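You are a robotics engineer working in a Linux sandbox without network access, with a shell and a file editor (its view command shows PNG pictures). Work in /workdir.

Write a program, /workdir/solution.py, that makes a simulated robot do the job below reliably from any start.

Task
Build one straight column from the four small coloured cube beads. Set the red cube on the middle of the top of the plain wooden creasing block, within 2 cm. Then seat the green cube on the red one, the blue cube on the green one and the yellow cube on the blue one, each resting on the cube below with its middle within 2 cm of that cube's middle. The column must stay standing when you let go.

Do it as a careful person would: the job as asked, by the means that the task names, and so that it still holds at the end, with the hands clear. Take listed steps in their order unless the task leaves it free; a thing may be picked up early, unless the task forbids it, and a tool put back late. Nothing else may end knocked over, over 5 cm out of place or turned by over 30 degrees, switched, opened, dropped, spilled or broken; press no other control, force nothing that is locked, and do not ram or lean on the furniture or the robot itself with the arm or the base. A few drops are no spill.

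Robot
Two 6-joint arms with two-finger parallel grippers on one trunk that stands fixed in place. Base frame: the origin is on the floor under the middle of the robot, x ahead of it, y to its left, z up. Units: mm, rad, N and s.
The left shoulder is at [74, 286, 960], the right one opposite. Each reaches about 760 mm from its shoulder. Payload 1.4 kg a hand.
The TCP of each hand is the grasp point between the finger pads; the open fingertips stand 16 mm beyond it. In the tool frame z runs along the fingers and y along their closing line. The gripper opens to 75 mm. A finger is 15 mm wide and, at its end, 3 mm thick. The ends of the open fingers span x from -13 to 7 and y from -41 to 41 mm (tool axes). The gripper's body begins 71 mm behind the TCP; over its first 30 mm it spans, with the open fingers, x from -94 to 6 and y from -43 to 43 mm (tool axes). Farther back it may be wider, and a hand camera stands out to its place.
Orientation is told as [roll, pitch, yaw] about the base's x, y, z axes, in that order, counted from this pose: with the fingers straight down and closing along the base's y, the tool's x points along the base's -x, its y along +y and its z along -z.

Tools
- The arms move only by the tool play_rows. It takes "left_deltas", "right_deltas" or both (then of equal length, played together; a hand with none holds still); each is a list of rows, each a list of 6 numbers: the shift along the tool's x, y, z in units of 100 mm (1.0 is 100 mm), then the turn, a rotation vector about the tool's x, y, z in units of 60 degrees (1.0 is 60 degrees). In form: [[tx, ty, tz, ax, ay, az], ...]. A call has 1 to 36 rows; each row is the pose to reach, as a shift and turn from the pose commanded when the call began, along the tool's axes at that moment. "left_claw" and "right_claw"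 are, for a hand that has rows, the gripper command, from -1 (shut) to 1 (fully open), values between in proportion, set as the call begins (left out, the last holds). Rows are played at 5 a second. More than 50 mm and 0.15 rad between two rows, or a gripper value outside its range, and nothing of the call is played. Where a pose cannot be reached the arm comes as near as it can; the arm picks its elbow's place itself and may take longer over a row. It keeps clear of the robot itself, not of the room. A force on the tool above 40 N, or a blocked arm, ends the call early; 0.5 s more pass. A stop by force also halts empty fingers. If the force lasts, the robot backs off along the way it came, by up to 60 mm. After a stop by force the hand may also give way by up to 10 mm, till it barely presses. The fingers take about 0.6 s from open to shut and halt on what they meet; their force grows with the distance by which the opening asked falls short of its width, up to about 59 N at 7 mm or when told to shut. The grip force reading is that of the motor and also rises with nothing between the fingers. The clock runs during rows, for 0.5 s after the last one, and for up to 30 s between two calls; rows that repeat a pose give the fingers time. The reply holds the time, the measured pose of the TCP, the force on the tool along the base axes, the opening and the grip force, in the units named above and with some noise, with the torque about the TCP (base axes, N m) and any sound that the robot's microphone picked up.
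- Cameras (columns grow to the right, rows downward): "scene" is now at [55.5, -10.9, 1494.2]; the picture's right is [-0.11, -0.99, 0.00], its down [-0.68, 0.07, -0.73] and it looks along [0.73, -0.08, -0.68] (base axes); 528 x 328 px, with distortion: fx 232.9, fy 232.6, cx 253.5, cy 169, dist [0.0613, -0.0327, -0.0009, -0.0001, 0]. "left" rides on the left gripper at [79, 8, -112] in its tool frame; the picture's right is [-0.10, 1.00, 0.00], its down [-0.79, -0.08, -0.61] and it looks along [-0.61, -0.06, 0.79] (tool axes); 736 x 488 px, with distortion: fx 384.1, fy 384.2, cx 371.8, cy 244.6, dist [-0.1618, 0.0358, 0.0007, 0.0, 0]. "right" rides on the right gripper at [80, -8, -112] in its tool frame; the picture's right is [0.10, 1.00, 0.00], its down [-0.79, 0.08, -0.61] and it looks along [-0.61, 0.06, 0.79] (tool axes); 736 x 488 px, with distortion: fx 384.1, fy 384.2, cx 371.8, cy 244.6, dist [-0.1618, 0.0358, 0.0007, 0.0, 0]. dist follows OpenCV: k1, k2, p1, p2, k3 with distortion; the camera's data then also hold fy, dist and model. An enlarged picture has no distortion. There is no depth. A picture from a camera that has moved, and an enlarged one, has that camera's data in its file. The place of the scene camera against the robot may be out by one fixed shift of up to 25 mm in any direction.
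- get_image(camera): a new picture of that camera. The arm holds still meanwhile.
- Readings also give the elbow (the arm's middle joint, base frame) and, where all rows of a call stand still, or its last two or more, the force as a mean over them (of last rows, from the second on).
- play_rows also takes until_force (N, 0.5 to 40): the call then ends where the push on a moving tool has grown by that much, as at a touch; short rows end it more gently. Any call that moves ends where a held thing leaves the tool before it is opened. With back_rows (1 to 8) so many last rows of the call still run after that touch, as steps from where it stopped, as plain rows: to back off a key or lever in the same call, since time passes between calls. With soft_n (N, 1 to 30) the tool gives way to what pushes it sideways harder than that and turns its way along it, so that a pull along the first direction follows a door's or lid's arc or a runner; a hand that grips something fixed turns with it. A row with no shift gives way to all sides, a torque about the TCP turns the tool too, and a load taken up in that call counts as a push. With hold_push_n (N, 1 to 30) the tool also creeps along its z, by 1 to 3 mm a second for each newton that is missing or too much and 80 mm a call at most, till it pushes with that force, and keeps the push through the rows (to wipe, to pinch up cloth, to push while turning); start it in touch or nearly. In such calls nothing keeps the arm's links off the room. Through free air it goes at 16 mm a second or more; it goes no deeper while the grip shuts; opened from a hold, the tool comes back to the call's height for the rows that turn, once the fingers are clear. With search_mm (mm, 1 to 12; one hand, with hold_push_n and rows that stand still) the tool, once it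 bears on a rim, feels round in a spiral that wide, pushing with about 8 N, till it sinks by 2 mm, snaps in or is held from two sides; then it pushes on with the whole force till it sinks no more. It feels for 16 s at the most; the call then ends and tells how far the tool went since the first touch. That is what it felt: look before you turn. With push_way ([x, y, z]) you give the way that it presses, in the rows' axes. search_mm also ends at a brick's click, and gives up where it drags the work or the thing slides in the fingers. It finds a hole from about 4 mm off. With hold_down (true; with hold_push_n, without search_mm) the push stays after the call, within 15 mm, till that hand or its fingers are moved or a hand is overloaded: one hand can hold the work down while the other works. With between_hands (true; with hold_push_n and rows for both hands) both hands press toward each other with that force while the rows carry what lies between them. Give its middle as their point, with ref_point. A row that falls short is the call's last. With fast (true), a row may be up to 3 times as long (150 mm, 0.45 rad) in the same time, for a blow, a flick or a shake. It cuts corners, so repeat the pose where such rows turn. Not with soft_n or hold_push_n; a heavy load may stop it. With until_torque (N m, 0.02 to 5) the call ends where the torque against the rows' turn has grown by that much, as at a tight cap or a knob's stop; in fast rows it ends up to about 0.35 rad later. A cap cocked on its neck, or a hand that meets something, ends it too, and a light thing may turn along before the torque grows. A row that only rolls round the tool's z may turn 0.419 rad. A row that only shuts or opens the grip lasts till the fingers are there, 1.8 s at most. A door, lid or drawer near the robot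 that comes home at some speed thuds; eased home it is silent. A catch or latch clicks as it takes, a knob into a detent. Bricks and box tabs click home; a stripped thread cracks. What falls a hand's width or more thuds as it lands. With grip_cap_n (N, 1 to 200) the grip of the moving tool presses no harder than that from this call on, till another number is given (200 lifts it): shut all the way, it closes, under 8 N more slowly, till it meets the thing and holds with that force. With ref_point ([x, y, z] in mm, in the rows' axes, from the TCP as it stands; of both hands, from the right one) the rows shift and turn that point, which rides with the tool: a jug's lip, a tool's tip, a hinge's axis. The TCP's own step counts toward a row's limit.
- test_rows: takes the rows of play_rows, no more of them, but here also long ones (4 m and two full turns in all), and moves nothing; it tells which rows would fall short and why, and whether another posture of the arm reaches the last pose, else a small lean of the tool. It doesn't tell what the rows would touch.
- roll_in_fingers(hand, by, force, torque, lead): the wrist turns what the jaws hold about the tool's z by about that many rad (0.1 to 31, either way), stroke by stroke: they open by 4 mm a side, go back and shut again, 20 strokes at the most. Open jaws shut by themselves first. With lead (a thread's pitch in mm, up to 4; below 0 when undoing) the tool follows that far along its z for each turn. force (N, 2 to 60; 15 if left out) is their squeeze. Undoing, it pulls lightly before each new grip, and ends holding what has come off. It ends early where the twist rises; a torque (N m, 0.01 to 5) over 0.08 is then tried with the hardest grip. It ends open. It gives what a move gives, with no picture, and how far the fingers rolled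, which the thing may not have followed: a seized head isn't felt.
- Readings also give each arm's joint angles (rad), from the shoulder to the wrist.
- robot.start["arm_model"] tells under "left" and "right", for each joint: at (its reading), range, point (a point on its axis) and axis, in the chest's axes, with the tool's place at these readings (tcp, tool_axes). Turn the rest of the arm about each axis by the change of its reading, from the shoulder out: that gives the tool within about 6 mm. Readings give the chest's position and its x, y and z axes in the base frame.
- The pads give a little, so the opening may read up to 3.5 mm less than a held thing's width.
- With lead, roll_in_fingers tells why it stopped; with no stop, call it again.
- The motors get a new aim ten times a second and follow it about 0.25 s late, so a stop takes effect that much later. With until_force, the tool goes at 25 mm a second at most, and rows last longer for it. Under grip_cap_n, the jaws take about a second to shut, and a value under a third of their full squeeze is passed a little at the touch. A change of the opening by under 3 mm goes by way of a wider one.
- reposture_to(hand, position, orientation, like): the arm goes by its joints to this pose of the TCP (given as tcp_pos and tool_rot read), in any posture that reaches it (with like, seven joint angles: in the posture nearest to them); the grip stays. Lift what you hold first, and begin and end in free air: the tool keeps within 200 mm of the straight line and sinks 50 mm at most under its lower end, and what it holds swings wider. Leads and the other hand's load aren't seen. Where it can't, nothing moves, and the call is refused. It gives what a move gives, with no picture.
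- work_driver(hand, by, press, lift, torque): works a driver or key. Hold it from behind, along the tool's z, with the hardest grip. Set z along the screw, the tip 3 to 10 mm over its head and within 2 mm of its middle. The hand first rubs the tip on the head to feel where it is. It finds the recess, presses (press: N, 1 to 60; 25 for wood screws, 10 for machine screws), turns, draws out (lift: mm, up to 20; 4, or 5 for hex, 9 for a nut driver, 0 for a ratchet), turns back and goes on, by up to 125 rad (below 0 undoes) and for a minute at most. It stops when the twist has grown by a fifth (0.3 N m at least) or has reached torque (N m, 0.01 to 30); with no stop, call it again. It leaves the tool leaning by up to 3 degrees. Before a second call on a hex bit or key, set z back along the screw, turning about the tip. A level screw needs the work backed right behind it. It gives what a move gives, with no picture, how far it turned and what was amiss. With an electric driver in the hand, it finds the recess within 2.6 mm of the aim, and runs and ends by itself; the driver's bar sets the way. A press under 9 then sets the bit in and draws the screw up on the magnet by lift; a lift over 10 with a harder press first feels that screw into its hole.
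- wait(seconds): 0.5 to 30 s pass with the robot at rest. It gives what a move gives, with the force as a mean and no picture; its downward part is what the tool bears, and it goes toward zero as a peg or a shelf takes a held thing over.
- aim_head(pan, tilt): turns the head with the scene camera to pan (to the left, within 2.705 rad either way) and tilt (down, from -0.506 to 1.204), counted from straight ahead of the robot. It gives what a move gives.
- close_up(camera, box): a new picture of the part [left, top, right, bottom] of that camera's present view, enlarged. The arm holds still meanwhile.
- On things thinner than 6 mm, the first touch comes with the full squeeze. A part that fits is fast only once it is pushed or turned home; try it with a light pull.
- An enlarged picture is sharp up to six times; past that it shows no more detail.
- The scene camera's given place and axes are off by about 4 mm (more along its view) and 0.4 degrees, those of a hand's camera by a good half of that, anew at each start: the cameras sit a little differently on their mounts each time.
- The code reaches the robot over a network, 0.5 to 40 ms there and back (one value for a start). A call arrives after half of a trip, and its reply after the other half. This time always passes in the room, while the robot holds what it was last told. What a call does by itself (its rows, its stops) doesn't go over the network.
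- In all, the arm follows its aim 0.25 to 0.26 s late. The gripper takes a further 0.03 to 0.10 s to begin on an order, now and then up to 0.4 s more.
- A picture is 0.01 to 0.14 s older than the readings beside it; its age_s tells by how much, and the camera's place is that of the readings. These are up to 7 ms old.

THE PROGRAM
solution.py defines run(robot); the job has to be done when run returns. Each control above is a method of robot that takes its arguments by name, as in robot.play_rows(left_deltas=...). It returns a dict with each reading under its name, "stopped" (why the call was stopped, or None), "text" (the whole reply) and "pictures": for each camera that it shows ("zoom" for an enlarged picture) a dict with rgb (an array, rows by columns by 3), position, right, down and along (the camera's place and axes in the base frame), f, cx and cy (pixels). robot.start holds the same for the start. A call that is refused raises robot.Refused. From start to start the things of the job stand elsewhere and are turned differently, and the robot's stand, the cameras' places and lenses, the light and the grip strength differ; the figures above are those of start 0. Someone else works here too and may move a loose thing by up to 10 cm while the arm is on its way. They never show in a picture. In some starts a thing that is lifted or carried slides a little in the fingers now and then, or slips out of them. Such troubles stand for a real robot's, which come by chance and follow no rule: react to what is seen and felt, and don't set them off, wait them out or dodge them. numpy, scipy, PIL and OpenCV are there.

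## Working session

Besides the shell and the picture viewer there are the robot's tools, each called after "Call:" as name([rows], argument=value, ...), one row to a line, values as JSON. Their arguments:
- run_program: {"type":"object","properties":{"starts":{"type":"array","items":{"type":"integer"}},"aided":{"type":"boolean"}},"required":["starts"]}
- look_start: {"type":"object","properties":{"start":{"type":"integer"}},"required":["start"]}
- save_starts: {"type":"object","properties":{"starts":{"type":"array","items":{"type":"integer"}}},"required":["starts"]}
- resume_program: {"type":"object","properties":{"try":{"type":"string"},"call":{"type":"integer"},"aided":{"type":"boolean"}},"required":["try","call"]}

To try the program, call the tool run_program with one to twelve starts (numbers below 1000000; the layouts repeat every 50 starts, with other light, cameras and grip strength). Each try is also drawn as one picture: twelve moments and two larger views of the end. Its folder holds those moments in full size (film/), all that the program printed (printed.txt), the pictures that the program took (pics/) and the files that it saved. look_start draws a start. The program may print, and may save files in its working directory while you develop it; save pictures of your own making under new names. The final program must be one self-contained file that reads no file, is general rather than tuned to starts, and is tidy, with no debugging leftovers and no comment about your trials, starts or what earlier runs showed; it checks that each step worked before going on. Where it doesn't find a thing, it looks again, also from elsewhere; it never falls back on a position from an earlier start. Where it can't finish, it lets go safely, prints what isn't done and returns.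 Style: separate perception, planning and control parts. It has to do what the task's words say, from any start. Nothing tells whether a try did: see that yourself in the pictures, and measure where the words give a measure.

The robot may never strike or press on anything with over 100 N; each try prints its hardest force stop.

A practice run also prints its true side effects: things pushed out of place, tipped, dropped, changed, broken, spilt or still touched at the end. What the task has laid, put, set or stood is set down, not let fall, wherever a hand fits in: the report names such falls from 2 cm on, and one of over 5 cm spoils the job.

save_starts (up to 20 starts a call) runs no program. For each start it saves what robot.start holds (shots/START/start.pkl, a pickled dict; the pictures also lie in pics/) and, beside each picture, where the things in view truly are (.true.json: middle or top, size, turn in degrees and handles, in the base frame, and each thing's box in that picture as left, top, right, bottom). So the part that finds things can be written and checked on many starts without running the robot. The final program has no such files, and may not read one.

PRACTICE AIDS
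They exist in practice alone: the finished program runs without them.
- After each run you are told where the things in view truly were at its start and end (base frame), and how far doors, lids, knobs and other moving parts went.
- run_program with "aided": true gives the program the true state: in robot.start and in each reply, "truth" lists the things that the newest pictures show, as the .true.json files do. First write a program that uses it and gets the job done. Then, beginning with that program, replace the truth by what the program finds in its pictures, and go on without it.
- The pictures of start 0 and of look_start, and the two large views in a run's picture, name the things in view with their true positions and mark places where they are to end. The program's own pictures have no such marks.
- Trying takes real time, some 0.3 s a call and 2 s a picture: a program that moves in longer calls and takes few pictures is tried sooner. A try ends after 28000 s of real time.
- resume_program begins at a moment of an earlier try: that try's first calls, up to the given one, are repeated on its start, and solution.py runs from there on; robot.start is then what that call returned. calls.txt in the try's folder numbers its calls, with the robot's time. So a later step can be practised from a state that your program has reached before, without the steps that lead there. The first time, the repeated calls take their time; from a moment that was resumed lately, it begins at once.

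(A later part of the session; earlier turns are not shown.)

```bash
cd /workdir && cat src/c_find.py src/d_plan.py
```

```text
def slide_onto_colour(view, solid, frame, colour, hidden, reach):
    """Shift a pose across the line of sight, by up to reach mm, to where that colour fills its outline."""
    shrink = 4
    inside = cv2.resize(view.silhouette(solid, frame).astype(np.float32), None, fx=1 / shrink, fy=1 / shrink)
    if inside.sum() < 4:
        return frame
    scale = view.scale_at(frame[:3, 3])
    rim = cv2.dilate(inside, np.ones((9, 9))) - inside
    evidence = np.clip(view.score(colour), -0.08, 0.08) * ~hidden
    evidence = cv2.resize(evidence.astype(np.float32), inside.shape[::-1], interpolation=cv2.INTER_AREA)
    margin = int(reach * scale / shrink) + 1
    match = cv2.matchTemplate(np.pad(evidence, margin), inside - rim, cv2.TM_CCORR)
    rows, columns = np.indices(match.shape) - margin
    match = (match - match.min()) * (1 - 0.1 * (rows ** 2 + columns ** 2) / margin ** 2)
    best = np.unravel_index(match.argmax(), match.shape)
    return shifted(frame, view.camera[:3, :2] @ [columns[best], rows[best]] * shrink / scale)


def slide_onto_edges(view, solid, frame, hidden, reach):
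    """Shift a pose across the line of sight, by up to reach mm, to where most of its edges lie on steps."""
    scale = view.scale_at(frame[:3, 3])
    _, pixels, normals = edge_samples(view, solid, frame, False, np.clip(0.7 * scale, 3.0, 9.0), hidden)
    if len(pixels) < 6:
        return frame
    stride = max(reach * scale / 20, 1.0)
    shifts = stride * (np.indices((41, 41)).reshape(2, -1).T - 20)
    smooth = cv2.GaussianBlur(view.tones, (0, 0), 0.4 * stride)
    inner, outer = (cv2.remap(smooth, (shifts[:, None] + pixels + side * stride * normals).astype(np.float32),
                              None, cv2.INTER_LINEAR, borderMode=cv2.BORDER_REPLICATE) for side in (-1, 1))
    change = ((outer - inner) ** 2).sum(axis=2)
    best = (change / (change + 200.0)).sum(axis=1).argmax()
    return shifted(frame, view.camera[:3, :2] @ shifts[best] / scale)


def colour_fill(view, fit, colour, hidden, unlit=0.0):
    """The part of a fitted outline that has that colour, or is darker than unlit, so that it may have it."""
    shown = view.silhouette(fit.solid, fit.pose) & ~hidden
    matching = (view.score(colour)[shown] > -0.03) | (view.rgb[shown].max(axis=1) < unlit)
    return matching.sum() / max(len(matching), 1)


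def fit_solid(view, colour, guesses, shift, tilt, swivel, hidden, unlit=0.0):
    """The best fit from several (solid, pose) guesses, each good to about shift, tilt and swivel."""
    spread = [shift, shift, shift, tilt, tilt, swivel]

    def polish(solid, start, guess):
        fit = fit_edges(view, solid, start, guess, spread, [7, 5, 3, 2.5, 2.5], None, hidden)
        credit = min(1.0, 0.25 + 2.0 * colour_fill(view, fit, colour, hidden, unlit))
        return fit._replace(support=fit.support * credit), guess

    tries = []
    for solid, guess in guesses:
        slid = slide_onto_colour(view, solid, guess, colour, hidden, 3 * shift)
        outlined = fit_edges(view, solid, slid, guess, spread, [22, 14, 8, 5], colour, hidden).pose
        starts = guess, slid, outlined, slide_onto_edges(view, solid, guess, hidden, 5.0)
        tries += [polish(solid, start, guess) for start in starts]
    # A fit may have caught a chamfer's edge for the outline, so it is tried nearer and farther too.
    fit, guess = max(tries, key=lambda attempt: attempt[0].support)
    for part in (-0.05, -0.025, 0.025, 0.05):
        start = shifted(fit.pose, part * (fit.pose[:3, 3] - view.eye))
        tries.append(polish(fit.solid, slide_onto_edges(view, fit.solid, start, hidden, 2.0), guess))
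    return max((fit for fit, _ in tries), key=lambda fit: fit.support)


def refit(view, colour, known, hidden, play, axis):
    """Fit a thing where it was, turned by about play at most; failing that, try it turned about an axis.

    The hand may shade it so deeply that its colour does not show.
    """
    fit = fit_solid(view, colour, [(known.solid, known.pose)], 2.5, play, play, hidden, unlit=45.0)
    if fit.support > 0.75:
        return fit
    guesses = [(shape, pose(turn(angle * axis) @ known.pose[:3, :3], fit.pose[:3, 3]))
               for shape in shapes_of(colour) for angle in (0.0, -0.35, 0.35)]
    other = fit_solid(view, colour, guesses, 4.0, 3.5 * play, 0.15, hidden, unlit=45.0)
    return other if other.support > fit.support + 0.1 else fit


def shapes_of(colour):
    return [BLOCK] if colour == "wood" else BEAD_LIES


def well_supported(fit):
    """Whether enough of a fit's edges show; a bead may be partly hidden."""
    return fit.support > (0.6 if fit.solid is BLOCK else 0.3)


def fit_fingertips(view, grip, gap):
    """Where the fingers really show, given the grip frame that the camera's data suggest."""
    fingers = fingers_solid(gap)
    spread = [4.0, 4.0, 4.0, 0.002, 0.002, 0.002]
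    rough = fit_edges(view, fingers, grip, grip, spread, [50, 30, 15, 8, 5], "dark")
    hidden = np.zeros(view.size[::-1], bool)
    hidden[int(view.project(carry(rough.pose, [0, 0, -22]))[1]):] = True
    return fit_edges(view, fingers, rough.pose, grip, spread, [5, 4, 3, 2.5, 2.5], None, hidden)


def stitch(pictures, focal=900.0):
    """Join enlarged pictures of a camera at rest into one picture."""
    spans = focal * np.array([[(np.array(corner) - [p["cx"], p["cy"]]) / p["f"]
                               for corner in ((0, 0), np.array(p["rgb"].shape[1::-1]) - 1)]
                              for p in pictures])
    low, high = spans[:, 0].min(axis=0), spans[:, 1].max(axis=0)
    size = tuple((high - low).astype(int))
    rgb = np.zeros((size[1], size[0], 3), np.uint8)
    for picture in pictures:
        k = focal / picture["f"]
        warp = np.array([[k, 0, -low[0] - k * picture["cx"]], [0, k, -low[1] - k * picture["cy"]]])
        cv2.warpAffine(picture["rgb"], warp, size, dst=rgb, borderMode=cv2.BORDER_TRANSPARENT)
    return dict(pictures[0], rgb=rgb, f=focal, cx=-low[0], cy=-low[1])


def in_work_area(point, margin=40.0):
    low, high = WORK_AREA.min(axis=0) - margin, WORK_AREA.max(axis=0) + margin
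    return bool(np.all((point[:2] > low[:2]) & (point[:2] < high[:2])))


def spot_beads(view, colour):
    """The patches that could be the bead of that colour, as (quality, pixel)."""
    tinted = view.score(colour) > PALEST[colour]
    coloured = cv2.morphologyEx(tinted.astype(np.uint8), cv2.MORPH_OPEN, np.ones((4, 4)))
    coloured = cv2.dilate(coloured, np.ones((3, 3))) & tinted
    count, labels, stats, centres = cv2.connectedComponentsWithStats(coloured)
    ground = ((view.score("desk") > -0.15) | (view.score("wood") > 0)) & (view.score("dark") < 0.05)
    found = []
    for index in range(1, count):
        point = view.at_height(centres[index], DESK_HEIGHT + BEAD_SIZE / 2)
        side = BEAD_SIZE * view.scale_at(point)
        fill = stats[index, 4] / (side ** 2 * np.abs(view.ray(centres[index])).sum())
        sized = 0.15 < fill < 1.8 and stats[index, 2:4].max() < 2.2 * side
        if not (sized and in_work_area(point) and view.holds(centres[index], side)):
            continue
        patch = (labels == index).astype(np.uint8)
        near, far = (cv2.dilate(patch, np.ones((int(k * side) | 1,) * 2)) > 0 for k in (0.6, 1.6))
        contrast = view.score(colour)[patch > 0].mean() - np.median(view.score(colour)[far & ~near])
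        quality = min(fill, 1 / fill) * min(contrast / 0.25, 1.0) ** 2 * ground[far & ~near].mean() ** 2
        found.append((quality, centres[index]))
    return found


def fit_on_plane(view, solid, starts, reaches):
    """The best of several fits in which the solid stays upright and at its height."""
    spread = [5.0, 5.0, 0.01, 1e-4, 1e-4, 0.2]
    return max((fit_edges(view, solid, start, start, spread, reaches) for start in starts),
               key=lambda fit: fit.support)


def settle_bead(view, pixel, height):
    """The pose of a distant bead that shows at that pixel and has its middle at that height."""
    point = view.at_height(pixel, height)
    starts = [upright(point, heading) for heading in np.radians(np.arange(0, 90, 15))]
    return fit_on_plane(view, DISTANT_BEAD, starts, [2.5, 2, 1.5]).pose


def wooden_bars(view, count=5, cell=2.0):
    """The places that look most like a bar of paler wood than the desk around it, as (likeness, pose).

    What has a bead's colour counts neither for nor against, since it may cover wood.
    """
    low, high = WORK_AREA.min(axis=0), WORK_AREA.max(axis=0)
    grid = np.stack(np.meshgrid(np.arange(low[0], high[0], cell), np.arange(low[1], high[1], cell),
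                                [DESK_HEIGHT + BLOCK_HEIGHT / 2], indexing="ij"), axis=-1)[:, :, 0]
    pixels = view.project(grid).astype(np.float32)
    wood, *beads = (cv2.remap(view.score(name), pixels, None, cv2.INTER_LINEAR) for name in ("wood", *ORDER))
    around = cv2.resize(ndimage.percentile_filter(wood[::4, ::4], 65, 17), wood.shape[::-1])
    wood = np.clip((wood - np.maximum(around + 0.07, -0.02)) / 0.04, -1, 1) * (np.max(beads, axis=0) <= 0)
    x, y = np.meshgrid(*[np.arange(-60, 61, cell)] * 2, indexing="ij")
    headings = np.radians(np.arange(0, 180, 10))
    likeness = np.zeros(headings.shape + wood.shape)
    for k, heading in enumerate(headings):
        along, across = x * np.cos(heading) + y * np.sin(heading), y * np.cos(heading) - x * np.sin(heading)
        beyond = np.maximum(np.abs(along) - 43, np.abs(across) - 17)
        bar, rim = beyond < 0, (beyond > 4) & (beyond < 14)
        likeness[k] = cv2.filter2D(wood, -1, bar / bar.sum() - rim / rim.sum())
    for _ in range(count):
        k, i, j = np.unravel_index(likeness.argmax(), likeness.shape)
        yield likeness[k, i, j], upright(grid[i, j] + UP * BLOCK_HEIGHT / 2, headings[k])
        likeness[:, np.linalg.norm(grid - grid[i, j], axis=-1) < 40] = 0


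def fit_block(view, bar):
    """Fit the block near a rough pose, either way round."""
    starts = []
    for swivel in np.radians(np.r_[-9:10:3, 171:190:3]):
        slid = slide_onto_edges(view, BLOCK, bar @ upright([0, 0, 0], swivel), None, 20.0)
        starts.append(pose(slid[:3, :3], view.at_height(view.project(slid[:3, 3]), bar[2, 3])))
    return fit_on_plane(view, BLOCK, starts, [3, 2, 2])


def find_block(view):
    """The pose of the creasing block, or None. Its edges tell it from the stamp of the same wood."""
    best, best_merit = None, 0.55
    for likeness, bar in wooden_bars(view):
        fit = fit_block(view, bar)
        merit = fit.support ** 2 * likeness
        if merit > best_merit and view.holds(view.project(carry(fit.pose, BLOCK.points))).all():
            best, best_merit = fit.pose, merit
    return best


def split_desk(view):
    """Masks of the bare desk top, which is smooth and of the desk's colour, and of what stands on it."""
    warm, golden, bright = colour_levels(view.rgb, 1.0)
    channels = np.dstack([warm, golden, 0.35 * bright])
    slope = np.sqrt((cv2.Sobel(channels, -1, 1, 0) ** 2 + cv2.Sobel(channels, -1, 0, 1) ** 2).sum(axis=2)) / 8
    smooth = cv2.morphologyEx((slope < 0.04).astype(np.uint8), cv2.MORPH_OPEN, np.ones((3, 3)))
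    count, labels, stats, _ = cv2.connectedComponentsWithStats(smooth, connectivity=4)
    panels = [labels == index for index in range(1, count) if stats[index, 4] > 15000]
    panels = [panel for panel in panels if (view.score("desk")[panel] > 0).mean() > 0.5]
    brightest = max((np.median(bright[panel]) for panel in panels), default=0.0)
    bare, top = np.zeros_like(smooth), np.zeros_like(smooth)
    for panel in panels:
        if np.median(bright[panel]) > brightest - 0.6:
            bare[panel] = 1
            cv2.fillConvexPoly(top, cv2.convexHull(cv2.findNonZero(panel.astype(np.uint8))), 1)
    disc = cv2.getStructuringElement(cv2.MORPH_ELLIPSE, (13, 13))
    clutter = cv2.morphologyEx(1 - bare, cv2.MORPH_OPEN, disc)
    top = cv2.morphologyEx(top, cv2.MORPH_CLOSE, np.ones((21, 21)))
    return (top > 0) & (clutter == 0), (cv2.erode(top, np.ones((7, 7))) > 0) & (clutter > 0)


def ink_pad(view):
    """Mask of the open ink pad, which is told by its wide red cushion in a dark case."""
    wide = np.ones((31, 31))
    red = (view.score("red") > 0).astype(np.uint8)
    case = cv2.morphologyEx(cv2.dilate(red | (view.score("dark") > 0), np.ones((9, 9))), cv2.MORPH_OPEN, wide)
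    labels = cv2.connectedComponents(case)[1]
    return np.isin(labels, labels[cv2.erode(red, wide) > 0])


def map_desk(view, known=(), cell=5.0):
    """Points that fill all that may stand on the desk besides the known things, and points on bare desk.

    Seen from one place, a thing may reach as high as its outline lets it; the ink pad is known to be flat.
    """
    bare, clutter = split_desk(view)
    flat = ink_pad(view)
    unknown = clutter & ~flat
    for solid, frame in known:
        unknown &= ~view.silhouette(solid, frame, grow=7.0)
    unknown = cv2.morphologyEx(unknown.astype(np.uint8), cv2.MORPH_OPEN, np.ones((7, 7))) > 0
    low, high = WORK_AREA.min(axis=0) - 40, WORK_AREA.max(axis=0) + 40
    heights = np.arange(0, 125, cell)
    grid = np.stack(np.meshgrid(np.arange(low[0], high[0], cell), np.arange(low[1], high[1], cell),
                                DESK_HEIGHT + heights, indexing="ij"), axis=-1)
    pixels = np.round(view.project(grid)).astype(int)
    column, row = np.moveaxis(np.clip(pixels, 0, view.size - 1), -1, 0)
    shown = view.holds(pixels[:, :, :1])
    # A thing may be wider than its foot, so the outline is widened before it is followed upward.
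    outline = unknown | ~(bare | clutter)
    widened = cv2.dilate(outline.astype(np.uint8), np.ones((7, 7))) > 0
    founded = (cv2.dilate(unknown.astype(np.uint8), np.ones((7, 7))) > 0)[row, column][:, :, :1]
    filled = founded & np.logical_and.accumulate(widened[row, column], axis=2) & outline[row, column]
    filled |= np.logical_and.accumulate(flat[row, column], axis=2) & (heights < 16.0)
    return grid[filled & shown], grid[:, :, 0][(bare[row, column] & shown)[:, :, 0]]


def resting_height(view, pixel, block):
    """How high the middle of a loose bead lies: on the block or on the desk."""
    height = block[2, 3] + BEAD_SIZE / 2
    along, across, _ = np.abs(carry(inverse(block), view.at_height(pixel, height)))
    return height if along < 43.0 and across < 11.0 else DESK_HEIGHT + BEAD_SIZE / 2


def find_column(view, block, patches, most):
    """The poses of the beads, so many at most, that stand in their order on the middle of the block.

    Only the top bead shows well from above; those under it count as standing unless they show elsewhere.
    """
    column = []
    for level, colour in enumerate(ORDER[:most]):
        place = stacked(block, (level + 0.5) * BEAD_SIZE)[:3, 3]
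        for quality, pixel in sorted(patches[colour], key=lambda patch: -patch[0]):
            point = view.at_height(pixel, place[2])
            if quality > 0.3 and np.linalg.norm(point - place) < 18.0:
                column = [pose(block[:3, :3], point - UP * BEAD_SIZE * k) for k in range(level, -1, -1)]
                break
        if any(quality > 0.5 for quality, _ in patches[colour]):
            break
    return column


def likeliest(view, patches, doubted):
    """The pixel of the best patch, or None; a place where the bead was sought in vain counts less."""
    best, best_quality = None, 0.3
    for quality, pixel in patches:
        point = view.at_height(pixel, DESK_HEIGHT + BEAD_SIZE / 2)
        quality *= 0.75 ** sum(np.linalg.norm(point[:2] - place[:2]) < 15.0 for place in doubted)
        if quality > best_quality:
            best, best_quality = pixel, quality
    return best


class Scene:
    """The block, the column on it, the loose beads and all else on the desk, from a distant view."""

    def __init__(self, view, block, most, doubted):
        self.block = block
        patches = {colour: spot_beads(view, colour) for colour in ORDER}
        self.column = find_column(view, block, patches, most)
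        self.loose = {}
        for colour in ORDER[len(self.column):]:
            self.add_bead(view, colour, likeliest(view, patches[colour], doubted[colour]))
        beads = self.column + list(self.loose.values())
        self.clutter, _ = map_desk(view, [(BLOCK, block)] + [(BEAD, bead) for bead in beads])

    def add_bead(self, view, colour, pixel):
        if pixel is not None:
            self.loose[colour] = settle_bead(view, pixel, resting_height(view, pixel, self.block))
        return self.loose.get(colour)

    def seat(self):
        """Where the next bead of the column belongs."""
        return stacked(self.column[-1], BEAD_SIZE) if self.column else stacked(self.block, BEAD_SIZE / 2)

    def in_the_way(self):
        """The colours of the beads that lie where the next one belongs."""
        seat = self.seat()[:3, 3]
        return [colour for colour, bead in self.loose.items() if colour != ORDER[len(self.column)]
                and np.linalg.norm(bead[:2, 3] - seat[:2]) < 28.0 and bead[2, 3] > seat[2] - BEAD_SIZE / 2]

    def obstacles(self, without, with_block=True):
        """A search tree of points on everything but the bead of that colour."""
        bodies = [(BEAD, bead) for colour, bead in self.loose.items() if colour != without]
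        if with_block:
            bodies += [(BLOCK, self.block)] + [(BEAD, bead) for bead in self.column]
        return cKDTree(np.vstack([self.clutter] + [carry(frame, solid.skin()) for solid, frame in bodies]))


# ============================================================================= planning

class Arm:
    """The kinematics of one arm, from the robot's own description of it."""

    JOINTS = [0, 1, 3, 4, 5, 6]

    def __init__(self, start, side):
        model = start["arm_model"][side]
        chest = np.array(start["chest position"])
        self.side = side
        self.zero = np.array(model["at"])[self.JOINTS]
        self.limits = np.array(model["range"])[self.JOINTS].T
        self.pivots = np.array(model["point"])[self.JOINTS] + chest
        self.axes = unit(np.array(model["axis"])[self.JOINTS])
        self.tool = pose(turn(turn_vector(np.array(model["tool_axes"]).T)), np.array(model["tcp"]) + chest)
        self.tip = pose(None, FINGERTIP)                        # the grip frame, seen from the TCP
        shoulder, elbow, wrist, swivel, roll = self.pivots[1:]
        crossing = roll + self.axes[5] * ((swivel - roll) @ self.axes[5])
        self.crossing = carry(inverse(self.tool), crossing)     # where the last two axes meet
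        self.last_link = np.linalg.norm(crossing - wrist)
        self.length = np.linalg.norm(elbow - shoulder) + np.linalg.norm(wrist - elbow)
        self.shoulder = np.array([self.distance(shoulder), shoulder[2] - self.pivots[0, 2]])

    def bearing(self, point):
        return np.arctan2(*(point - self.pivots[0])[1::-1])

    def distance(self, points):
        return np.linalg.norm((points - self.pivots[0])[..., :2], axis=-1)

    def wrist(self, grip):
        """How far out and up from the shoulder the wrist is for a grip frame, and the way outward."""
        crossing = carry(grip @ inverse(self.tip), self.crossing) - self.pivots[0]
        plane = np.array([unit(crossing * [1, 1, 0]), UP])
        return plane @ crossing - self.last_link * unit(plane @ grip[:3, 2]) - self.shoulder, plane[0]

    def spare_reach(self, grip):
        return self.length - np.linalg.norm(self.wrist(grip)[0])

    def elbow_bend(self, grip):
        return 2 * np.arccos(min(1 - self.spare_reach(grip) / self.length, 1.0))

    def drawn_in(self, grip, spare):
        """The grip frame, brought nearer if need be, so that the arm keeps that many mm of reach spare."""
        (out, up), outward = self.wrist(grip)
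        return shifted(grip, min(np.sqrt((self.length - spare) ** 2 - up ** 2) - out, 0.0) * outward)

    def forward(self, joints):
        """The grip frames and their Jacobians for rows of joint angles."""
        frames = np.tile(np.eye(4), (len(joints), 1, 1))
        pivots, axes = [], []
        for pivot, axis, angles in zip(self.pivots, self.axes, (joints - self.zero).T):
            pivots.append(frames[:, :3, :3] @ pivot + frames[:, :3, 3])
            axes.append(frames[:, :3, :3] @ axis)
            joint = np.tile(np.eye(4), (len(joints), 1, 1))
            joint[:, :3, :3] = turn(np.outer(angles, axis))
            joint[:, :3, 3] = pivot - joint[:, :3, :3] @ pivot
            frames = frames @ joint
        frames = frames @ self.tool @ self.tip
        twists = np.concatenate([np.cross(axes, frames[:, :3, 3] - np.array(pivots)), axes], axis=2)
        return frames, twists.transpose(1, 2, 0)

    @staticmethod
    def joint_steps(jacobians, starts, ends):
        """The small changes of the joints that lead from grip frames to others near them."""
        lever = np.array([1, 1, 1, 600.0, 600.0, 600.0])
        swing = turn_vector(ends[:, :3, :3] @ starts[:, :3, :3].transpose(0, 2, 1))
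        error = np.hstack([ends[:, :3, 3] - starts[:, :3, 3], swing]) * lever
        weighted = jacobians * lever[:, None]
        back = weighted.transpose(0, 2, 1)
        return np.linalg.solve(back @ weighted + 25.0 * np.eye(6), back @ error[..., None])[..., 0], error

    def shortfall(self, grips):
        """By about how many mm the arm misses each of these grip frames."""
        joints = np.tile([0.0, 0.8, 1.2, 0.6, 1.57, 0.0], (len(grips), 1))
        joints[:, 0] = [self.bearing(grip[:3, 3]) for grip in grips]
        for _ in range(30):
            frames, jacobians = self.forward(joints)
            step, error = self.joint_steps(jacobians, frames, grips)
            step *= 0.3 / np.maximum(np.abs(step).max(axis=1, keepdims=True), 0.3)
            joints = np.clip(joints + step, self.limits[0] + 0.04, self.limits[1] - 0.04)
        return np.linalg.norm(error, axis=1)


def hand_points():
    """Points on the fingers, the gripper's body, the camera and its line of sight, in the grip frame."""
    points = []
    for depth in np.arange(0, 89, 8):
        for x in np.linspace(0, -11 - 1.02 * depth, 2 + depth // 16):
            points += [(x, side * (WORKING_GAP / 2 + 3 + 0.3 * depth), -depth) for side in (-1, 1)]
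    points += [(x, y, z) for x in (-100, -50, 0) for y in (-48, 0, 48) for z in (-90, -130, -170)]
    points += [(x, y, z) for x in (30, 60, 88) for y in (-20, 20) for z in (-115, -145)]
    points += list(np.linspace([10, 0, -17], [64, 0, -110], 6))
    return np.array(points, float)


HAND = hand_points()
HAND_MARGIN = 8.0 + 0.1 * np.linalg.norm(HAND, axis=1)
LEANS = np.radians([20, 25, 30, 35, 40, 45, 49, 52.5])
# Where the left hand stands to look over the desk (x, y, z, heading, lean); the right one mirrors it.
LOOKOUTS = [(340.0, 400.0, 985.0, -0.75, 0.45), (460.0, 220.0, 950.0, -1.3, 0.25),
            (300.0, 200.0, 950.0, -1.3, 0.0), (540.0, 280.0, 940.0, -1.0, 0.45)]
HOPELESS = 40.0     # a grasp that costs more is out of reach or blocked
Grasp = namedtuple("Grasp", "cost side grip")


def hold(lean):
    """The pose in the grip frame of a bead that is pinched well by a hand of that lean."""
    return inverse(pose(leaning(lean), [-4.5 + 5.7 * lean, 0.0, -3.0]))


def crowding(obstacles, grips):
    """For each grip frame, a cost that grows as the hand comes near anything."""
    points = np.array([carry(grip, HAND) for grip in grips])
    distances = obstacles.query(points, distance_upper_bound=1.5 * HAND_MARGIN.max())[0]
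    lack = np.clip(1.0 - distances / (1.5 * HAND_MARGIN), 0.0, 1.0) ** 2
    return 8.0 * lack.max(axis=1) + 0.6 * lack.sum(axis=1)


def skew_cost(skews):
    """Fingers that shut askew turn and shift a bead; from about 30 degrees on it may jam or spring out."""
    degrees = np.degrees(np.abs(wrapped(skews, np.pi / 2)))
    return np.interp(degrees, [0, 7.5, 15, 22.5, 30], [0, 0.5, 1.8, 3.6, 10])


def rank_grasps(arm, obstacles, spot, held, skew_weight, offset=np.zeros(3)):
    """The grasps that have a bead, held so, upright at the spot with any heading; the best comes first.

    The offset is how far the arm's readings put the spot from where the obstacles were mapped.
    """
    skews = np.radians(np.arange(0, 360, 7.5))
    grips = np.array([spot @ upright([0, 0, 0], skew) @ inverse(held) for skew in skews])
    swings = np.abs(wrapped(np.arctan2(-grips[:, 0, 1], grips[:, 1, 1]) - arm.bearing(spot[:3, 3])))
    grips, skews, swings = (values[swings < 1.3] for values in (grips, skews, swings))
    spare = np.array([arm.spare_reach(grip) for grip in grips])
    costs = (skew_weight * skew_cost(skews) + 0.8 * swings ** 2
             + crowding(obstacles, [shifted(grip, -offset) for grip in grips])
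             + 0.8 * arm.shortfall(grips)
             + 0.3 * np.maximum(12.0 - spare, 0.0) + 0.05 * np.maximum(40.0 - spare, 0.0))
    return [Grasp(costs[index], arm.side, grips[index]) for index in np.argsort(costs)]


def rank_picks(arms, scene, colour, bead, seat, failed, offset=np.zeros(3)):
    """The grasps to pick a bead with, best first, with a lean that also suits the seat if one is given."""
    near_bead, near_seat = scene.obstacles(colour), scene.obstacles(colour, with_block=False)
    ways = [(arm, lean) for arm in arms for lean in LEANS]
    seating = np.array([0.0 if seat is None else rank_grasps(arm, near_seat, seat, hold(lean), 0.1)[0].cost
                        for arm, lean in ways])
    picks = []
    for (arm, lean), cost in zip(ways, seating - seating.min()):
        cost += 1.5 * lean + 8.0 * max(lean - LEANS[-2], 0.0)
        for grasp in rank_grasps(arm, near_bead, bead, hold(lean), 1.0, offset):
            repeats = sum(np.exp(-2.0 * angle_between(grasp.grip, other.grip) ** 2)
                          for other in failed if other.side == arm.side)
            picks.append(Grasp(grasp.cost + cost + 0.8 * repeats, arm.side, arm.drawn_in(grasp.grip, 8.0)))
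    return sorted(picks, key=lambda pick: pick.cost)


def free_spot(arms, obstacles, bare):
    """A place for a bead among the points of bare desk, far from other things and edges, near both arms."""
    spots = bare[::7]
    surrounded = cKDTree(bare).query_ball_point(spots, 70.0, return_length=True)
    room = np.minimum(obstacles.query(spots + 10 * UP, distance_upper_bound=90.0)[0], 90.0)
    reach = np.max([arm.distance(spots) for arm in arms], axis=0)
    merit = room + 250.0 * surrounded / surrounded.max() - 0.5 * np.maximum(reach, 460.0)
    return upright(spots[merit.argmax()] + UP * BEAD_SIZE / 2, 0.0)


def nearer_place(arm, obstacles, grip, offset):
    """Where to put a bead back: nearer to a stretched arm, as far as there is room, to let it turn more."""
    place, limit = grip, crowding(obstacles, [shifted(grip, -offset)])[0] + 1.5
    for spare in (20.0, 35.0, 50.0, 65.0):
        mapped = shifted(arm.drawn_in(grip, spare), -offset)
        if crowding(obstacles, [mapped])[0] > limit or obstacles.query(mapped[:3, 3])[0] < 14.0:
            break
        place = shifted(mapped, offset)
    return place


def vantage(obstacles, grip, height):
    """Where a hand sees its goal well: so high above it and, given room, the farther back as it leans."""
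    back = 65.0 * lean_of(grip) ** 2 * unit(grip[:3, 0] * [1, 1, 0])
    for part in (1.0, 0.7, 0.4):
        way_in = [shifted(grip, k * part * back + (height - 30.0) * UP) for k in (0.0, 0.5, 1.0)]
        costs = crowding(obstacles, way_in)
        if costs.max() < costs[0] + 1.0:
            return shifted(grip, part * back + height * UP)
    return shifted(grip, height * UP)


def clear_height(obstacles, start, end):
    """The height from which on the hand passes everything on its way between two grip frames."""
    for height in max(start[2, 3], end[2, 3]) + np.arange(0.0, 130.0, 15.0):
        ends = [shifted(grip, UP * (height - grip[2, 3])) for grip in (start, end)]
        points = np.array([carry(blend(*ends, part), HAND) for part in np.linspace(0, 1, 25)])
        if obstacles.query(points, distance_upper_bound=40.0)[0].min() > 32.0:
            break
    return height
```

```bash
cd /workdir && cat src/e_control.py
```

```text
# ============================================================================== control

class Setback(Exception):
    """A step did not work out; the desk has to be looked over again."""


class Missing(Setback):
    """A thing of the job is in the view of no camera."""


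def close_up(robot, name, lens, camera, points):
    """An enlarged picture of the part of a camera's view that holds the points."""
    local = carry(inverse(camera), points)
    local[:, 2] = np.maximum(local[:, 2], 0.7 * np.abs(local[:, :2]).max(axis=1))
    pixels = cv2.projectPoints(local, np.zeros(3), np.zeros(3), lens_matrix(lens),
                               np.asarray(lens.get("dist", np.zeros(5)), float))[0][:, 0]
    full = np.array(lens["rgb"].shape[1::-1], float)
    size = full * np.clip((np.ptp(pixels, axis=0) / full).max(), 1 / 6, 0.98)
    corner = np.clip((pixels.min(axis=0) + pixels.max(axis=0) - size) / 2, 0, full - size)
    box = [int(round(value)) for value in (*corner, *(corner + size))]
    return robot.close_up(camera=name, box=box)["pictures"]["zoom"]


class DeadBands:
    """Friction holds each joint until its command has run ahead; this tracks by how much it has."""

    USUAL = np.array([0.005, 0.011, 0.006, 0.005, 0.003, 0.003])

    def __init__(self):
        self.half_width = self.USUAL
        self.lead = np.zeros(6)

    def update(self, asked, moved):
        lead = self.lead + asked - moved
        sliding = np.abs(moved) > 0.0035
        way = np.where(sliding, np.sign(moved), np.sign(lead))
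        if np.abs(asked).max() > 0.25:
            self.half_width = self.USUAL
        else:
            at_edge = np.where(sliding, way * self.lead < 0, way * lead > self.half_width)
            found = np.where(at_edge, (self.half_width + way * lead) / 2, self.half_width)
            self.half_width = np.clip(found, 0.5 * self.USUAL, 2.0 * self.USUAL)
        self.lead = np.where(sliding, way * self.half_width, np.clip(lead, -self.half_width, self.half_width))

    def slack(self, step):
        """What has to be added to a step of the joints for them to carry it out."""
        return (np.sign(step) * self.half_width - self.lead) * np.clip(np.abs(step) / 0.002 - 0.5, 0, 1)


class Hand:
    """One arm with its gripper and camera. All poses are as this arm's readings have them."""

    def __init__(self, robot, side):
        self.robot, self.side = robot, side
        self.arm = Arm(robot.start, side)
        self.read(robot.start)
        self.command = self.tool
        self.lens = robot.start["pictures"][side]
        self.mount = inverse(self.tool) @ camera_pose(self.lens)
        self.calibrated = False
        self.bands = DeadBands()
        self.sag = 20.0                 # how much lower than its readings the hand was last found to be
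        self.held = None                # the fit of the held bead, in the grip frame

    def read(self, reply):
        rotation = Rotation.from_euler("xyz", reply[self.side + "_tool_rot"]).as_matrix()
        self.tool = pose(rotation @ FINGERS_DOWN, reply[self.side + "_tcp_pos"])
        self.joints = np.array(reply[self.side + "_joint angles"])[Arm.JOINTS]
        self.gap = reply[self.side + "_finger_gap"]

    @property
    def grip(self):
        return self.tool @ self.arm.tip

    @property
    def aim(self):
        return self.command @ self.arm.tip

    # ---- moving

    def rows_along(self, path):
        steps = [inverse(self.command) @ grip @ inverse(self.arm.tip) for grip in path]
        rows = [np.r_[step[:3, 3] / 100, turn_vector(step[:3, :3]) * 3 / np.pi].tolist() for step in steps]
        return {self.side + "_deltas": rows}

    def reaches(self, grip):
        """Whether the robot's own test lets the hand come down to a grip frame, and a little beyond."""
        path = [self.arm.drawn_in(shifted(grip, shift), 8.0) for shift in ([0, 0, 65.0], [-8.0, 0, -12.0])]
        return "fall short" not in self.robot.test_rows(**self.rows_along(path))["text"]

    def play(self, path, gap=None, **options):
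        """Command a row for each grip frame of the path; returns why the arm was stopped, if it was."""
        if gap is not None:
            options[self.side + "_claw"] = 2 * gap / FULL_GAP - 1
        reply = self.robot.play_rows(**self.rows_along(path), **options)
        before, asked = self.joints, self.joint_step(self.aim, path[-1])
        self.read(reply)
        self.bands.update(asked, self.joints - before)
        self.command = pose(turn(turn_vector(path[-1][:3, :3])), path[-1][:3, 3]) @ inverse(self.arm.tip)
        if reply["stopped"]:
            self.command = self.tool
        return reply["stopped"]

    def jacobian(self):
        return self.arm.forward(self.joints[None])[1]

    def joint_step(self, start, end):
        return Arm.joint_steps(self.jacobian(), start[None], end[None])[0][0]

    def move(self, goal, gap=None, stride=24.0, spare=6.0):
        """Go straight to a grip frame at about stride mm a row, starting and ending gently.

        A nearly stretched arm sways, so there it goes slower and is given time to settle.
        """
        goal = self.arm.drawn_in(goal, spare)
        for _ in range(2):
            bends = [self.arm.elbow_bend(grip) for grip in (self.aim, goal)]
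            rows = max(np.linalg.norm((goal - self.aim)[:3, 3]) / stride,
                       angle_between(self.aim, goal) / 0.08,
                       abs(bends[1] - bends[0]) / (0.06 * min(bends) + 0.03))
            rest = 1 if bends[1] > 0.75 else 5
            rows = int(np.clip(np.ceil(rows) + 1, 2, 36 - rest))
            parts = 0.5 - 0.5 * np.cos(np.pi * np.arange(1, rows + 1) / rows)
            stopped = self.play([blend(self.aim, goal, part) for part in parts] + [goal] * rest, gap)
            if stopped:
                raise Setback(f"the {self.side} arm was stopped: {stopped}")
            if np.linalg.norm((self.aim - self.grip)[:3, 3]) < 40.0:
                return
            self.command = self.tool
        raise Setback(f"the {self.side} arm fell short of its goal")

    def nudge(self, goal, take_up_slack=True):
        """Move by what is missing to a nearby grip frame; joints that turn back get their slack added."""
        extra = self.jacobian()[0] @ self.bands.slack(self.joint_step(self.grip, goal)) * take_up_slack
        self.move(pose(turn(extra[3:]) @ goal[:3, :3] @ self.grip[:3, :3].T @ self.aim[:3, :3],
                       self.aim[:3, 3] + goal[:3, 3] - self.grip[:3, 3] + extra[:3]), stride=6.0)

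    def relax(self):
        """Take the strain out of the joints, so that the jolt of the fingers does not set the arm moving."""
        self.play([self.grip] * 2)

    def rise_to(self, height, spare=6.0):
        if self.aim[2, 3] < height:
            self.move(shifted(self.aim, UP * (height - self.aim[2, 3])), spare=spare)

    def travel(self, goal, height, gap=None):
        """Go up to that height and over to above the goal."""
        self.rise_to(height, spare=25.0)
        self.move(shifted(goal, UP * (height - goal[2, 3])), gap, spare=25.0)

    def set_gap(self, gap, rows=4, **options):
        self.play([self.aim] * rows, gap, **options)

    def go_to_lookout(self, index):
        """Stand high above the desk; the first lookout is also clear of the scene camera's view."""
        x, y, z, heading, lean = LOOKOUTS[index]
        mirror = 1 if self.side == "left" else -1
        goal = pose(turn(heading * mirror * UP) @ leaning(lean), [x, y * mirror, z])
        if np.linalg.norm((self.grip - goal)[:3, 3]) > 30.0:
            self.rise_to(DESK_HEIGHT + 180.0, spare=25.0)
            self.move(goal)
        if angle_between(self.grip, self.aim) > 0.025:      # a stop leaves the command a little in doubt
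            self.command = self.tool

    def descend(self, measure, tolerance, clearance):
        """Bring a frame that rides with the hand down on a target; measure() gives both anew.

        It has arrived within tolerance sideways and clearance above, or where it no longer goes down.
        """
        unanswered, meant = 0.0, np.inf
        for _ in range(30):
            tolerance += 0.03
            riding, target = measure()
            *aside, height = carry(inverse(target), riding[:3, 3])
            askew = np.arccos(min(riding[:3, 2] @ target[:3, 2], 1.0)) > 0.09
            low = height < 4.0
            unanswered = max(unanswered + height - meant, 0.0) if low and meant < 4.0 else 0.0
            in_line = np.hypot(*aside) < (1.6 * tolerance if low else tolerance + 0.25 * height)
            if not in_line or (askew and height < 15.0):
                meant = np.clip(height, 18.0 if askew else 7.0, 25.0)
            elif height - clearance <= unanswered / 3.5:
                return
            else:
                meant = 0.45 * height - 0.3 - 0.3 * unanswered
            goal = stacked(target, meant)
            if height < min(2.0, meant):
                goal = shifted(riding, (meant - height) * target[:3, 2])
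            elif height < 12.0:
                goal = pose(riding[:3, :3], goal[:3, 3])
            self.nudge(goal @ inverse(riding) @ self.grip, take_up_slack=not low or meant > height)
        raise Setback(f"the {self.side} hand did not settle on its target")

    def set_down(self):
        """Go down in short steps until the hand no longer follows, and leave the bead on the desk."""
        heights = [self.grip[2, 3]] * 3
        while heights[-3] - self.grip[2, 3] > 3.0 or self.grip[2, 3] - self.aim[2, 3] < 14.0:
            heights.append(self.grip[2, 3])
            self.move(shifted(self.aim, -3.0 * UP))
        self.let_go()

    def take_up(self, bead):
        """Shut the fingers on a bead, which as a rule turns it flat against them, and lift it."""
        self.relax()
        held = inverse(self.grip) @ bead.pose
        self.held = bead._replace(pose=held)
        self.set_gap(0.0, rows=7, grip_cap_n=12.0)
        self.rise_to(self.grip[2, 3] + 30.0)
        if self.gap < BEAD_SIZE + 0.8:
            held = held @ upright([0, 0, 0], wrapped(np.arctan2(held[1, 1], held[1, 0]), np.pi / 2))
        self.held = bead._replace(pose=shifted(held, [0.0, -held[1, 3], 0.0]))

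    def let_go(self):
        self.relax()
        self.set_gap(WORKING_GAP)
        self.held = None
        self.rise_to(self.grip[2, 3] + 35.0)

    # ---- looking

    def look(self, points):
        view = View(close_up(self.robot, self.side, self.lens, self.tool @ self.mount, points))
        self.tool = view.camera @ inverse(self.mount)
        return view

    def look_at(self, solid, frame, margin):
        ways = np.vstack([np.eye(3), -np.eye(3)])
        return self.look(np.vstack([carry(frame, solid.points) + margin * way for way in ways]))

    def calibrate(self):
        """Measure where the fully open fingertips lie in front of the camera."""
        view = self.look(carry(self.grip, [(0, y, z) for y in (-50, 50) for z in (-25, 20)]))
        fit = fit_fingertips(view, self.grip, self.gap)
        if fit.support > 0.6:
            self.arm.tip = pose(None, carry(inverse(self.tool), fit.pose[:3, 3]))
            self.calibrated = True

    def shadow(self, view, with_bead=True):
        """Mask of what the fingers and a held bead cover."""
        mask = view.silhouette(fingers_solid(self.gap), self.grip, grow=0.7)
        if self.held and with_bead:
            mask |= view.silhouette(self.held.solid, self.grip @ self.held.pose, grow=0.7)
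        return mask

    def find(self, colour, guess, leeway):
        """Fit a thing that should lie within leeway mm of the guess, first roughly, then enlarged."""
        shapes = shapes_of(colour)
        view = self.look_at(shapes[0], guess, leeway)
        sight = min(0.4 * leeway, 20.0) * unit(guess[:3, 3] - view.eye)
        swivels = (0.0, np.pi) if BLOCK in shapes else (0.0, -0.5, 0.5)
        guesses = [(shapes[0], shifted(guess, depth * sight) @ upright([0, 0, 0], swivel))
                   for swivel in swivels for depth in (0, -1, 1)]
        fit = fit_solid(view, colour, guesses, leeway / 3, 0.05, 0.2, self.shadow(view))
        view = self.look_at(fit.solid, fit.pose, 8.0)
        hidden = self.shadow(view)
        fit = fit_solid(view, colour, [(shape, fit.pose) for shape in shapes], 6.0, 0.05, 0.1, hidden)
        if not well_supported(fit) or fit.support * colour_fill(view, fit, colour, hidden) < 0.36:
            raise Setback(f"nothing {colour} of the right shape is where it was seen")
        return fit

    def follow(self, colour, known):
        """Fit a thing again after a small move."""
        view = self.look_at(known.solid, known.pose, 6.0)
        fit = refit(view, colour, known, self.shadow(view), 0.015, UP)
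        return fit if well_supported(fit) else self.find(colour, known.pose, 25.0)

    def has_bead(self):
        return self.held is not None and 6.0 < self.gap < 19.0

    def check_held(self, colour):
        """Fit the bead in the fingers again, since it may have slid."""
        if not self.has_bead():
            raise Setback(f"the {colour} bead is not in the fingers")
        view = self.look_at(BEAD, self.grip @ self.held.pose, 10.0)
        known = self.held._replace(pose=self.grip @ self.held.pose)
        fit = refit(view, colour, known, self.shadow(view, with_bead=False), 0.04, self.grip[:3, 1])
        self.held = fit._replace(pose=inverse(self.grip) @ fit.pose)
        if not well_supported(fit):
            raise Setback(f"the {colour} bead cannot be made out in the fingers")

    def holds_well(self, colour, meant):
        """Whether the bead is held by two faces, not by its edges, and about at the pose that was meant."""
        if self.gap > BEAD_SIZE + 1.5:
            return False
        self.check_held(colour)
        return np.linalg.norm((self.held.pose - meant)[:3, 3]) < 4.5


class Stacker:
    """Looks the desk over, moves one bead, checks the result, and so on until the column stands."""

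    def __init__(self, robot):
        self.robot = robot
        self.hands = {side: Hand(robot, side) for side in SIDES}
        self.arms = [hand.arm for hand in self.hands.values()]
        self.scene = None
        self.brought = 0                # how many beads were ever carried to the column
        self.built = 0                  # how many were last seen to stand in it
        self.stagger = np.zeros((len(ORDER), 3))    # how far each sits off the one below
        self.leeway = 45.0              # how far from the place seen from afar a hand camera seeks a thing
        self.moving = None              # the colour of the bead that is being moved
        self.doubted = {colour: [] for colour in ORDER}     # where each bead was sought in vain
        self.failed = []                # the grasps that were tried since a bead was last lifted

    def park(self):
        for hand in self.hands.values():
            hand.go_to_lookout(0)

    def scene_view(self):
        self.robot.aim_head(pan=0.0, tilt=1.0)
        lens = self.robot.get_image(camera="scene")["pictures"]["scene"]
        low, high = WORK_AREA.min(axis=0), WORK_AREA.max(axis=0)
        tiles = []
        for x in ((0.0, 0.47), (0.42, 1.0)):
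            for y in ((0.0, 0.51), (0.49, 1.0)):
                corners = [low + (high - low) * [a, b, 0] + z * UP for a in x for b in y for z in (0, 70)]
                tiles.append(close_up(self.robot, "scene", lens, camera_pose(lens), corners))
        return View(stitch(tiles))

    def search(self, seek):
        """What seek(view) first finds in the hand cameras' views from their lookouts, or None."""
        for index in range(len(LOOKOUTS)):
            for side, hand in self.hands.items():
                hand.go_to_lookout(index)
                found = seek(View(self.robot.get_image(camera=side)["pictures"][side]))
                hand.go_to_lookout(0)
                if found is not None:
                    return found
        return None

    def survey(self):
        self.park()
        view = self.scene_view()
        block = find_block(view)
        block = self.search(find_block) if block is None else block
        if block is None:
            raise Missing("the block is not to be seen")
        self.scene = scene = Scene(view, block, self.brought, self.doubted)
        self.built = len(scene.column)
        if self.built < len(ORDER) and ORDER[self.built] not in scene.loose:
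            self.search_for_bead(ORDER[self.built])

    def search_for_bead(self, colour):
        def seek(view):
            pixel = likeliest(view, spot_beads(view, colour), self.doubted[colour])
            return self.scene.add_bead(view, colour, pixel)

        if self.search(seek) is None:
            raise Missing(f"the {colour} bead is not to be seen")

    def first_in_reach(self, grasps):
        for grasp in grasps:
            if grasp.cost < HOPELESS and self.hands[grasp.side].reaches(grasp.grip):
                return grasp
        raise Setback(f"no way to hold the {self.moving} bead is in reach")

    def pick(self, grasp, seat):
        colour, hand = self.moving, self.hands[grasp.side]
        seen, obstacles = self.scene.loose[colour], self.scene.obstacles(colour)
        self.failed.append(grasp)
        outlook = vantage(obstacles, grasp.grip, 65.0)
        hand.travel(outlook, DESK_HEIGHT + 130.0, WORKING_GAP if hand.calibrated else FULL_GAP)
        if not hand.calibrated:
            hand.calibrate()
        hand.move(outlook, WORKING_GAP, spare=15.0)
        bead = hand.find(colour, shifted(seen, hand.sag * UP), self.leeway)
        offset = bead.pose[:3, 3] - seen[:3, 3]
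        picks = rank_picks([hand.arm], self.scene, colour, bead.pose, seat, self.failed[:-1], offset)
        held = inverse(self.first_in_reach(picks).grip) @ bead.pose
        self.doubted[colour].pop()
        hand.sag = offset[2]
        hand.nudge(stacked(bead.pose, 45.0) @ inverse(held))

        def measure():
            nonlocal bead
            bead = hand.follow(colour, bead)
            return hand.grip @ held, bead.pose

        hand.descend(measure, tolerance=1.4, clearance=1.2)
        place = nearer_place(hand.arm, obstacles, hand.grip, offset)
        hand.take_up(bead)
        if not hand.holds_well(colour, held):
            hand.move(shifted(place, UP * (hand.aim - place)[2, 3]))
            hand.set_down()
            raise Setback(f"the {colour} bead was held badly, so it was put back")
        self.failed = []

    def grip_to_set(self, hand, spot, held, offset=np.zeros(3)):
        """The best grip frame in reach that sets the moving bead, held so, on a spot."""
        obstacles = self.scene.obstacles(self.moving, with_block=False)
        return self.first_in_reach(rank_grasps(hand.arm, obstacles, spot, held, 0.1, offset)).grip

    def bring(self, hand, goal):
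        """Carry the bead to a grip frame, as low as is safe."""
        start = shifted(hand.grip, -hand.sag * UP)
        height = clear_height(self.scene.obstacles(self.moving), start, goal)
        hand.travel(goal, height + hand.sag)
        hand.move(shifted(goal, hand.sag * UP))

    def stack(self, hand):
        colour, scene = self.moving, self.scene
        seat = scene.seat()

        def check_held():
            hand.check_held(colour)
            if not 0.1 < lean_of(inverse(hand.held.pose)) < 1.02:
                raise Setback(f"the {colour} bead has turned in the fingers")

        check_held()
        self.brought = max(self.brought, self.built + 1)
        grip = self.grip_to_set(hand, seat, hand.held.pose)
        self.bring(hand, vantage(scene.obstacles(colour, with_block=False), grip, 38.0))
        check_held()
        if scene.column:
            below, seen, rise = ORDER[self.built - 1], scene.column[-1], BEAD_SIZE
        else:
            below, seen, rise = "wood", scene.block, BEAD_SIZE / 2
        base = hand.find(below, shifted(seen, hand.sag * UP), self.leeway)
        offset = stacked(base.pose, rise)[:3, 3] - seat[:3, 3]
        hand.sag = offset[2]
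        grip = self.grip_to_set(hand, stacked(base.pose, rise), hand.held.pose, offset)
        # The bead goes over the middle of all those under it, so that small errors do not add up.
        self.stagger[self.built:] = 0.0
        places = np.cumsum(self.stagger, axis=0)[:max(self.built, 1)]
        inward = np.clip(places.mean(axis=0) - places[-1], -1.2, 1.2)
        resting = inverse(base.pose) @ shifted(grip @ hand.held.pose, inward)
        hand.nudge(stacked(base.pose @ resting, 35.0) @ inverse(hand.held.pose))

        def measure():
            nonlocal base
            check_held()
            base = hand.follow(below, base)
            return hand.grip @ hand.held.pose, base.pose @ resting

        hand.descend(measure, tolerance=0.8 if scene.column else 1.2, clearance=0.8)
        bead = hand.held._replace(pose=hand.grip @ hand.held.pose)
        hand.let_go()
        bead = hand.follow(colour, bead)
        view = hand.look_at(base.solid, base.pose, 8.0)
        hidden = hand.shadow(view) | view.silhouette(bead.solid, bead.pose, grow=0.7)
        base = fit_solid(view, below, [(base.solid, base.pose)], 4.0, 0.03, 0.03, hidden)
        self.check_seat((bead.pose - stacked(base.pose, rise))[:3, 3])

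    def check_seat(self, error):
        if np.hypot(*error[:2]) > 5.5 or abs(error[2]) > 4.0:
            raise Setback(f"the {self.moving} bead does not sit where it was put")
        self.stagger[self.built, :2] = error[:2]

    def empty_hands(self):
        """Set a bead that is still held on a free part of the desk."""
        for hand in self.hands.values():
            if hand.held:
                hand.set_gap(None)
            if hand.has_bead():
                lean = np.clip(lean_of(hand.grip), LEANS[0], LEANS[-2])
                _, bare = map_desk(self.scene_view())
                spot = free_spot(self.arms, self.scene.obstacles(self.moving), bare)
                self.bring(hand, shifted(self.grip_to_set(hand, spot, hold(lean)), 25.0 * UP))
                hand.set_down()
            elif hand.held:
                hand.held = None
                hand.rise_to(hand.grip[2, 3] + 35.0)

    def advance(self):
        """Take up one bead, and seat it on the column if it is the next and that can be done well."""
        scene = self.scene
        strays = scene.in_the_way()
        self.moving = colour = strays[0] if strays else ORDER[self.built]
        bead, seat = scene.loose[colour], scene.seat()
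        self.doubted[colour].append(bead[:3, 3])
        fetch = self.first_in_reach(rank_picks(self.arms, scene, colour, bead, None, self.failed))
        for direct in [] if strays else rank_picks(self.arms, scene, colour, bead, seat, self.failed):
            if direct.cost < fetch.cost + 4.0 and self.hands[direct.side].reaches(direct.grip):
                self.pick(direct, seat)
                self.stack(self.hands[direct.side])
                return
        self.pick(fetch, None)

    def work(self, attempts=24):
        """Tell whether the whole column was seen to stand; the last rounds only clear the hands."""
        searches = 0
        for attempt in range(attempts + 3):
            try:
                self.empty_hands()
                self.survey()
                if self.built == len(ORDER) or attempt >= attempts:
                    return self.built == len(ORDER)
                self.advance()
            except (Setback, self.robot.Refused) as setback:
                searches += isinstance(setback, Missing)
                self.leeway = min(self.leeway + 10.0, 85.0)
                print(f"Setback: {setback}.")
                if searches == 3:
                    break
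        return False


def run(robot):
    stacker = Stacker(robot)
    if stacker.work():
        print("The column of four beads stands on the block.")
    elif stacker.built < len(ORDER):
        print("Not done: the column lacks", ", ".join(ORDER[stacker.built:]))
    else:
        print("Not done: the last check of the column.")
```

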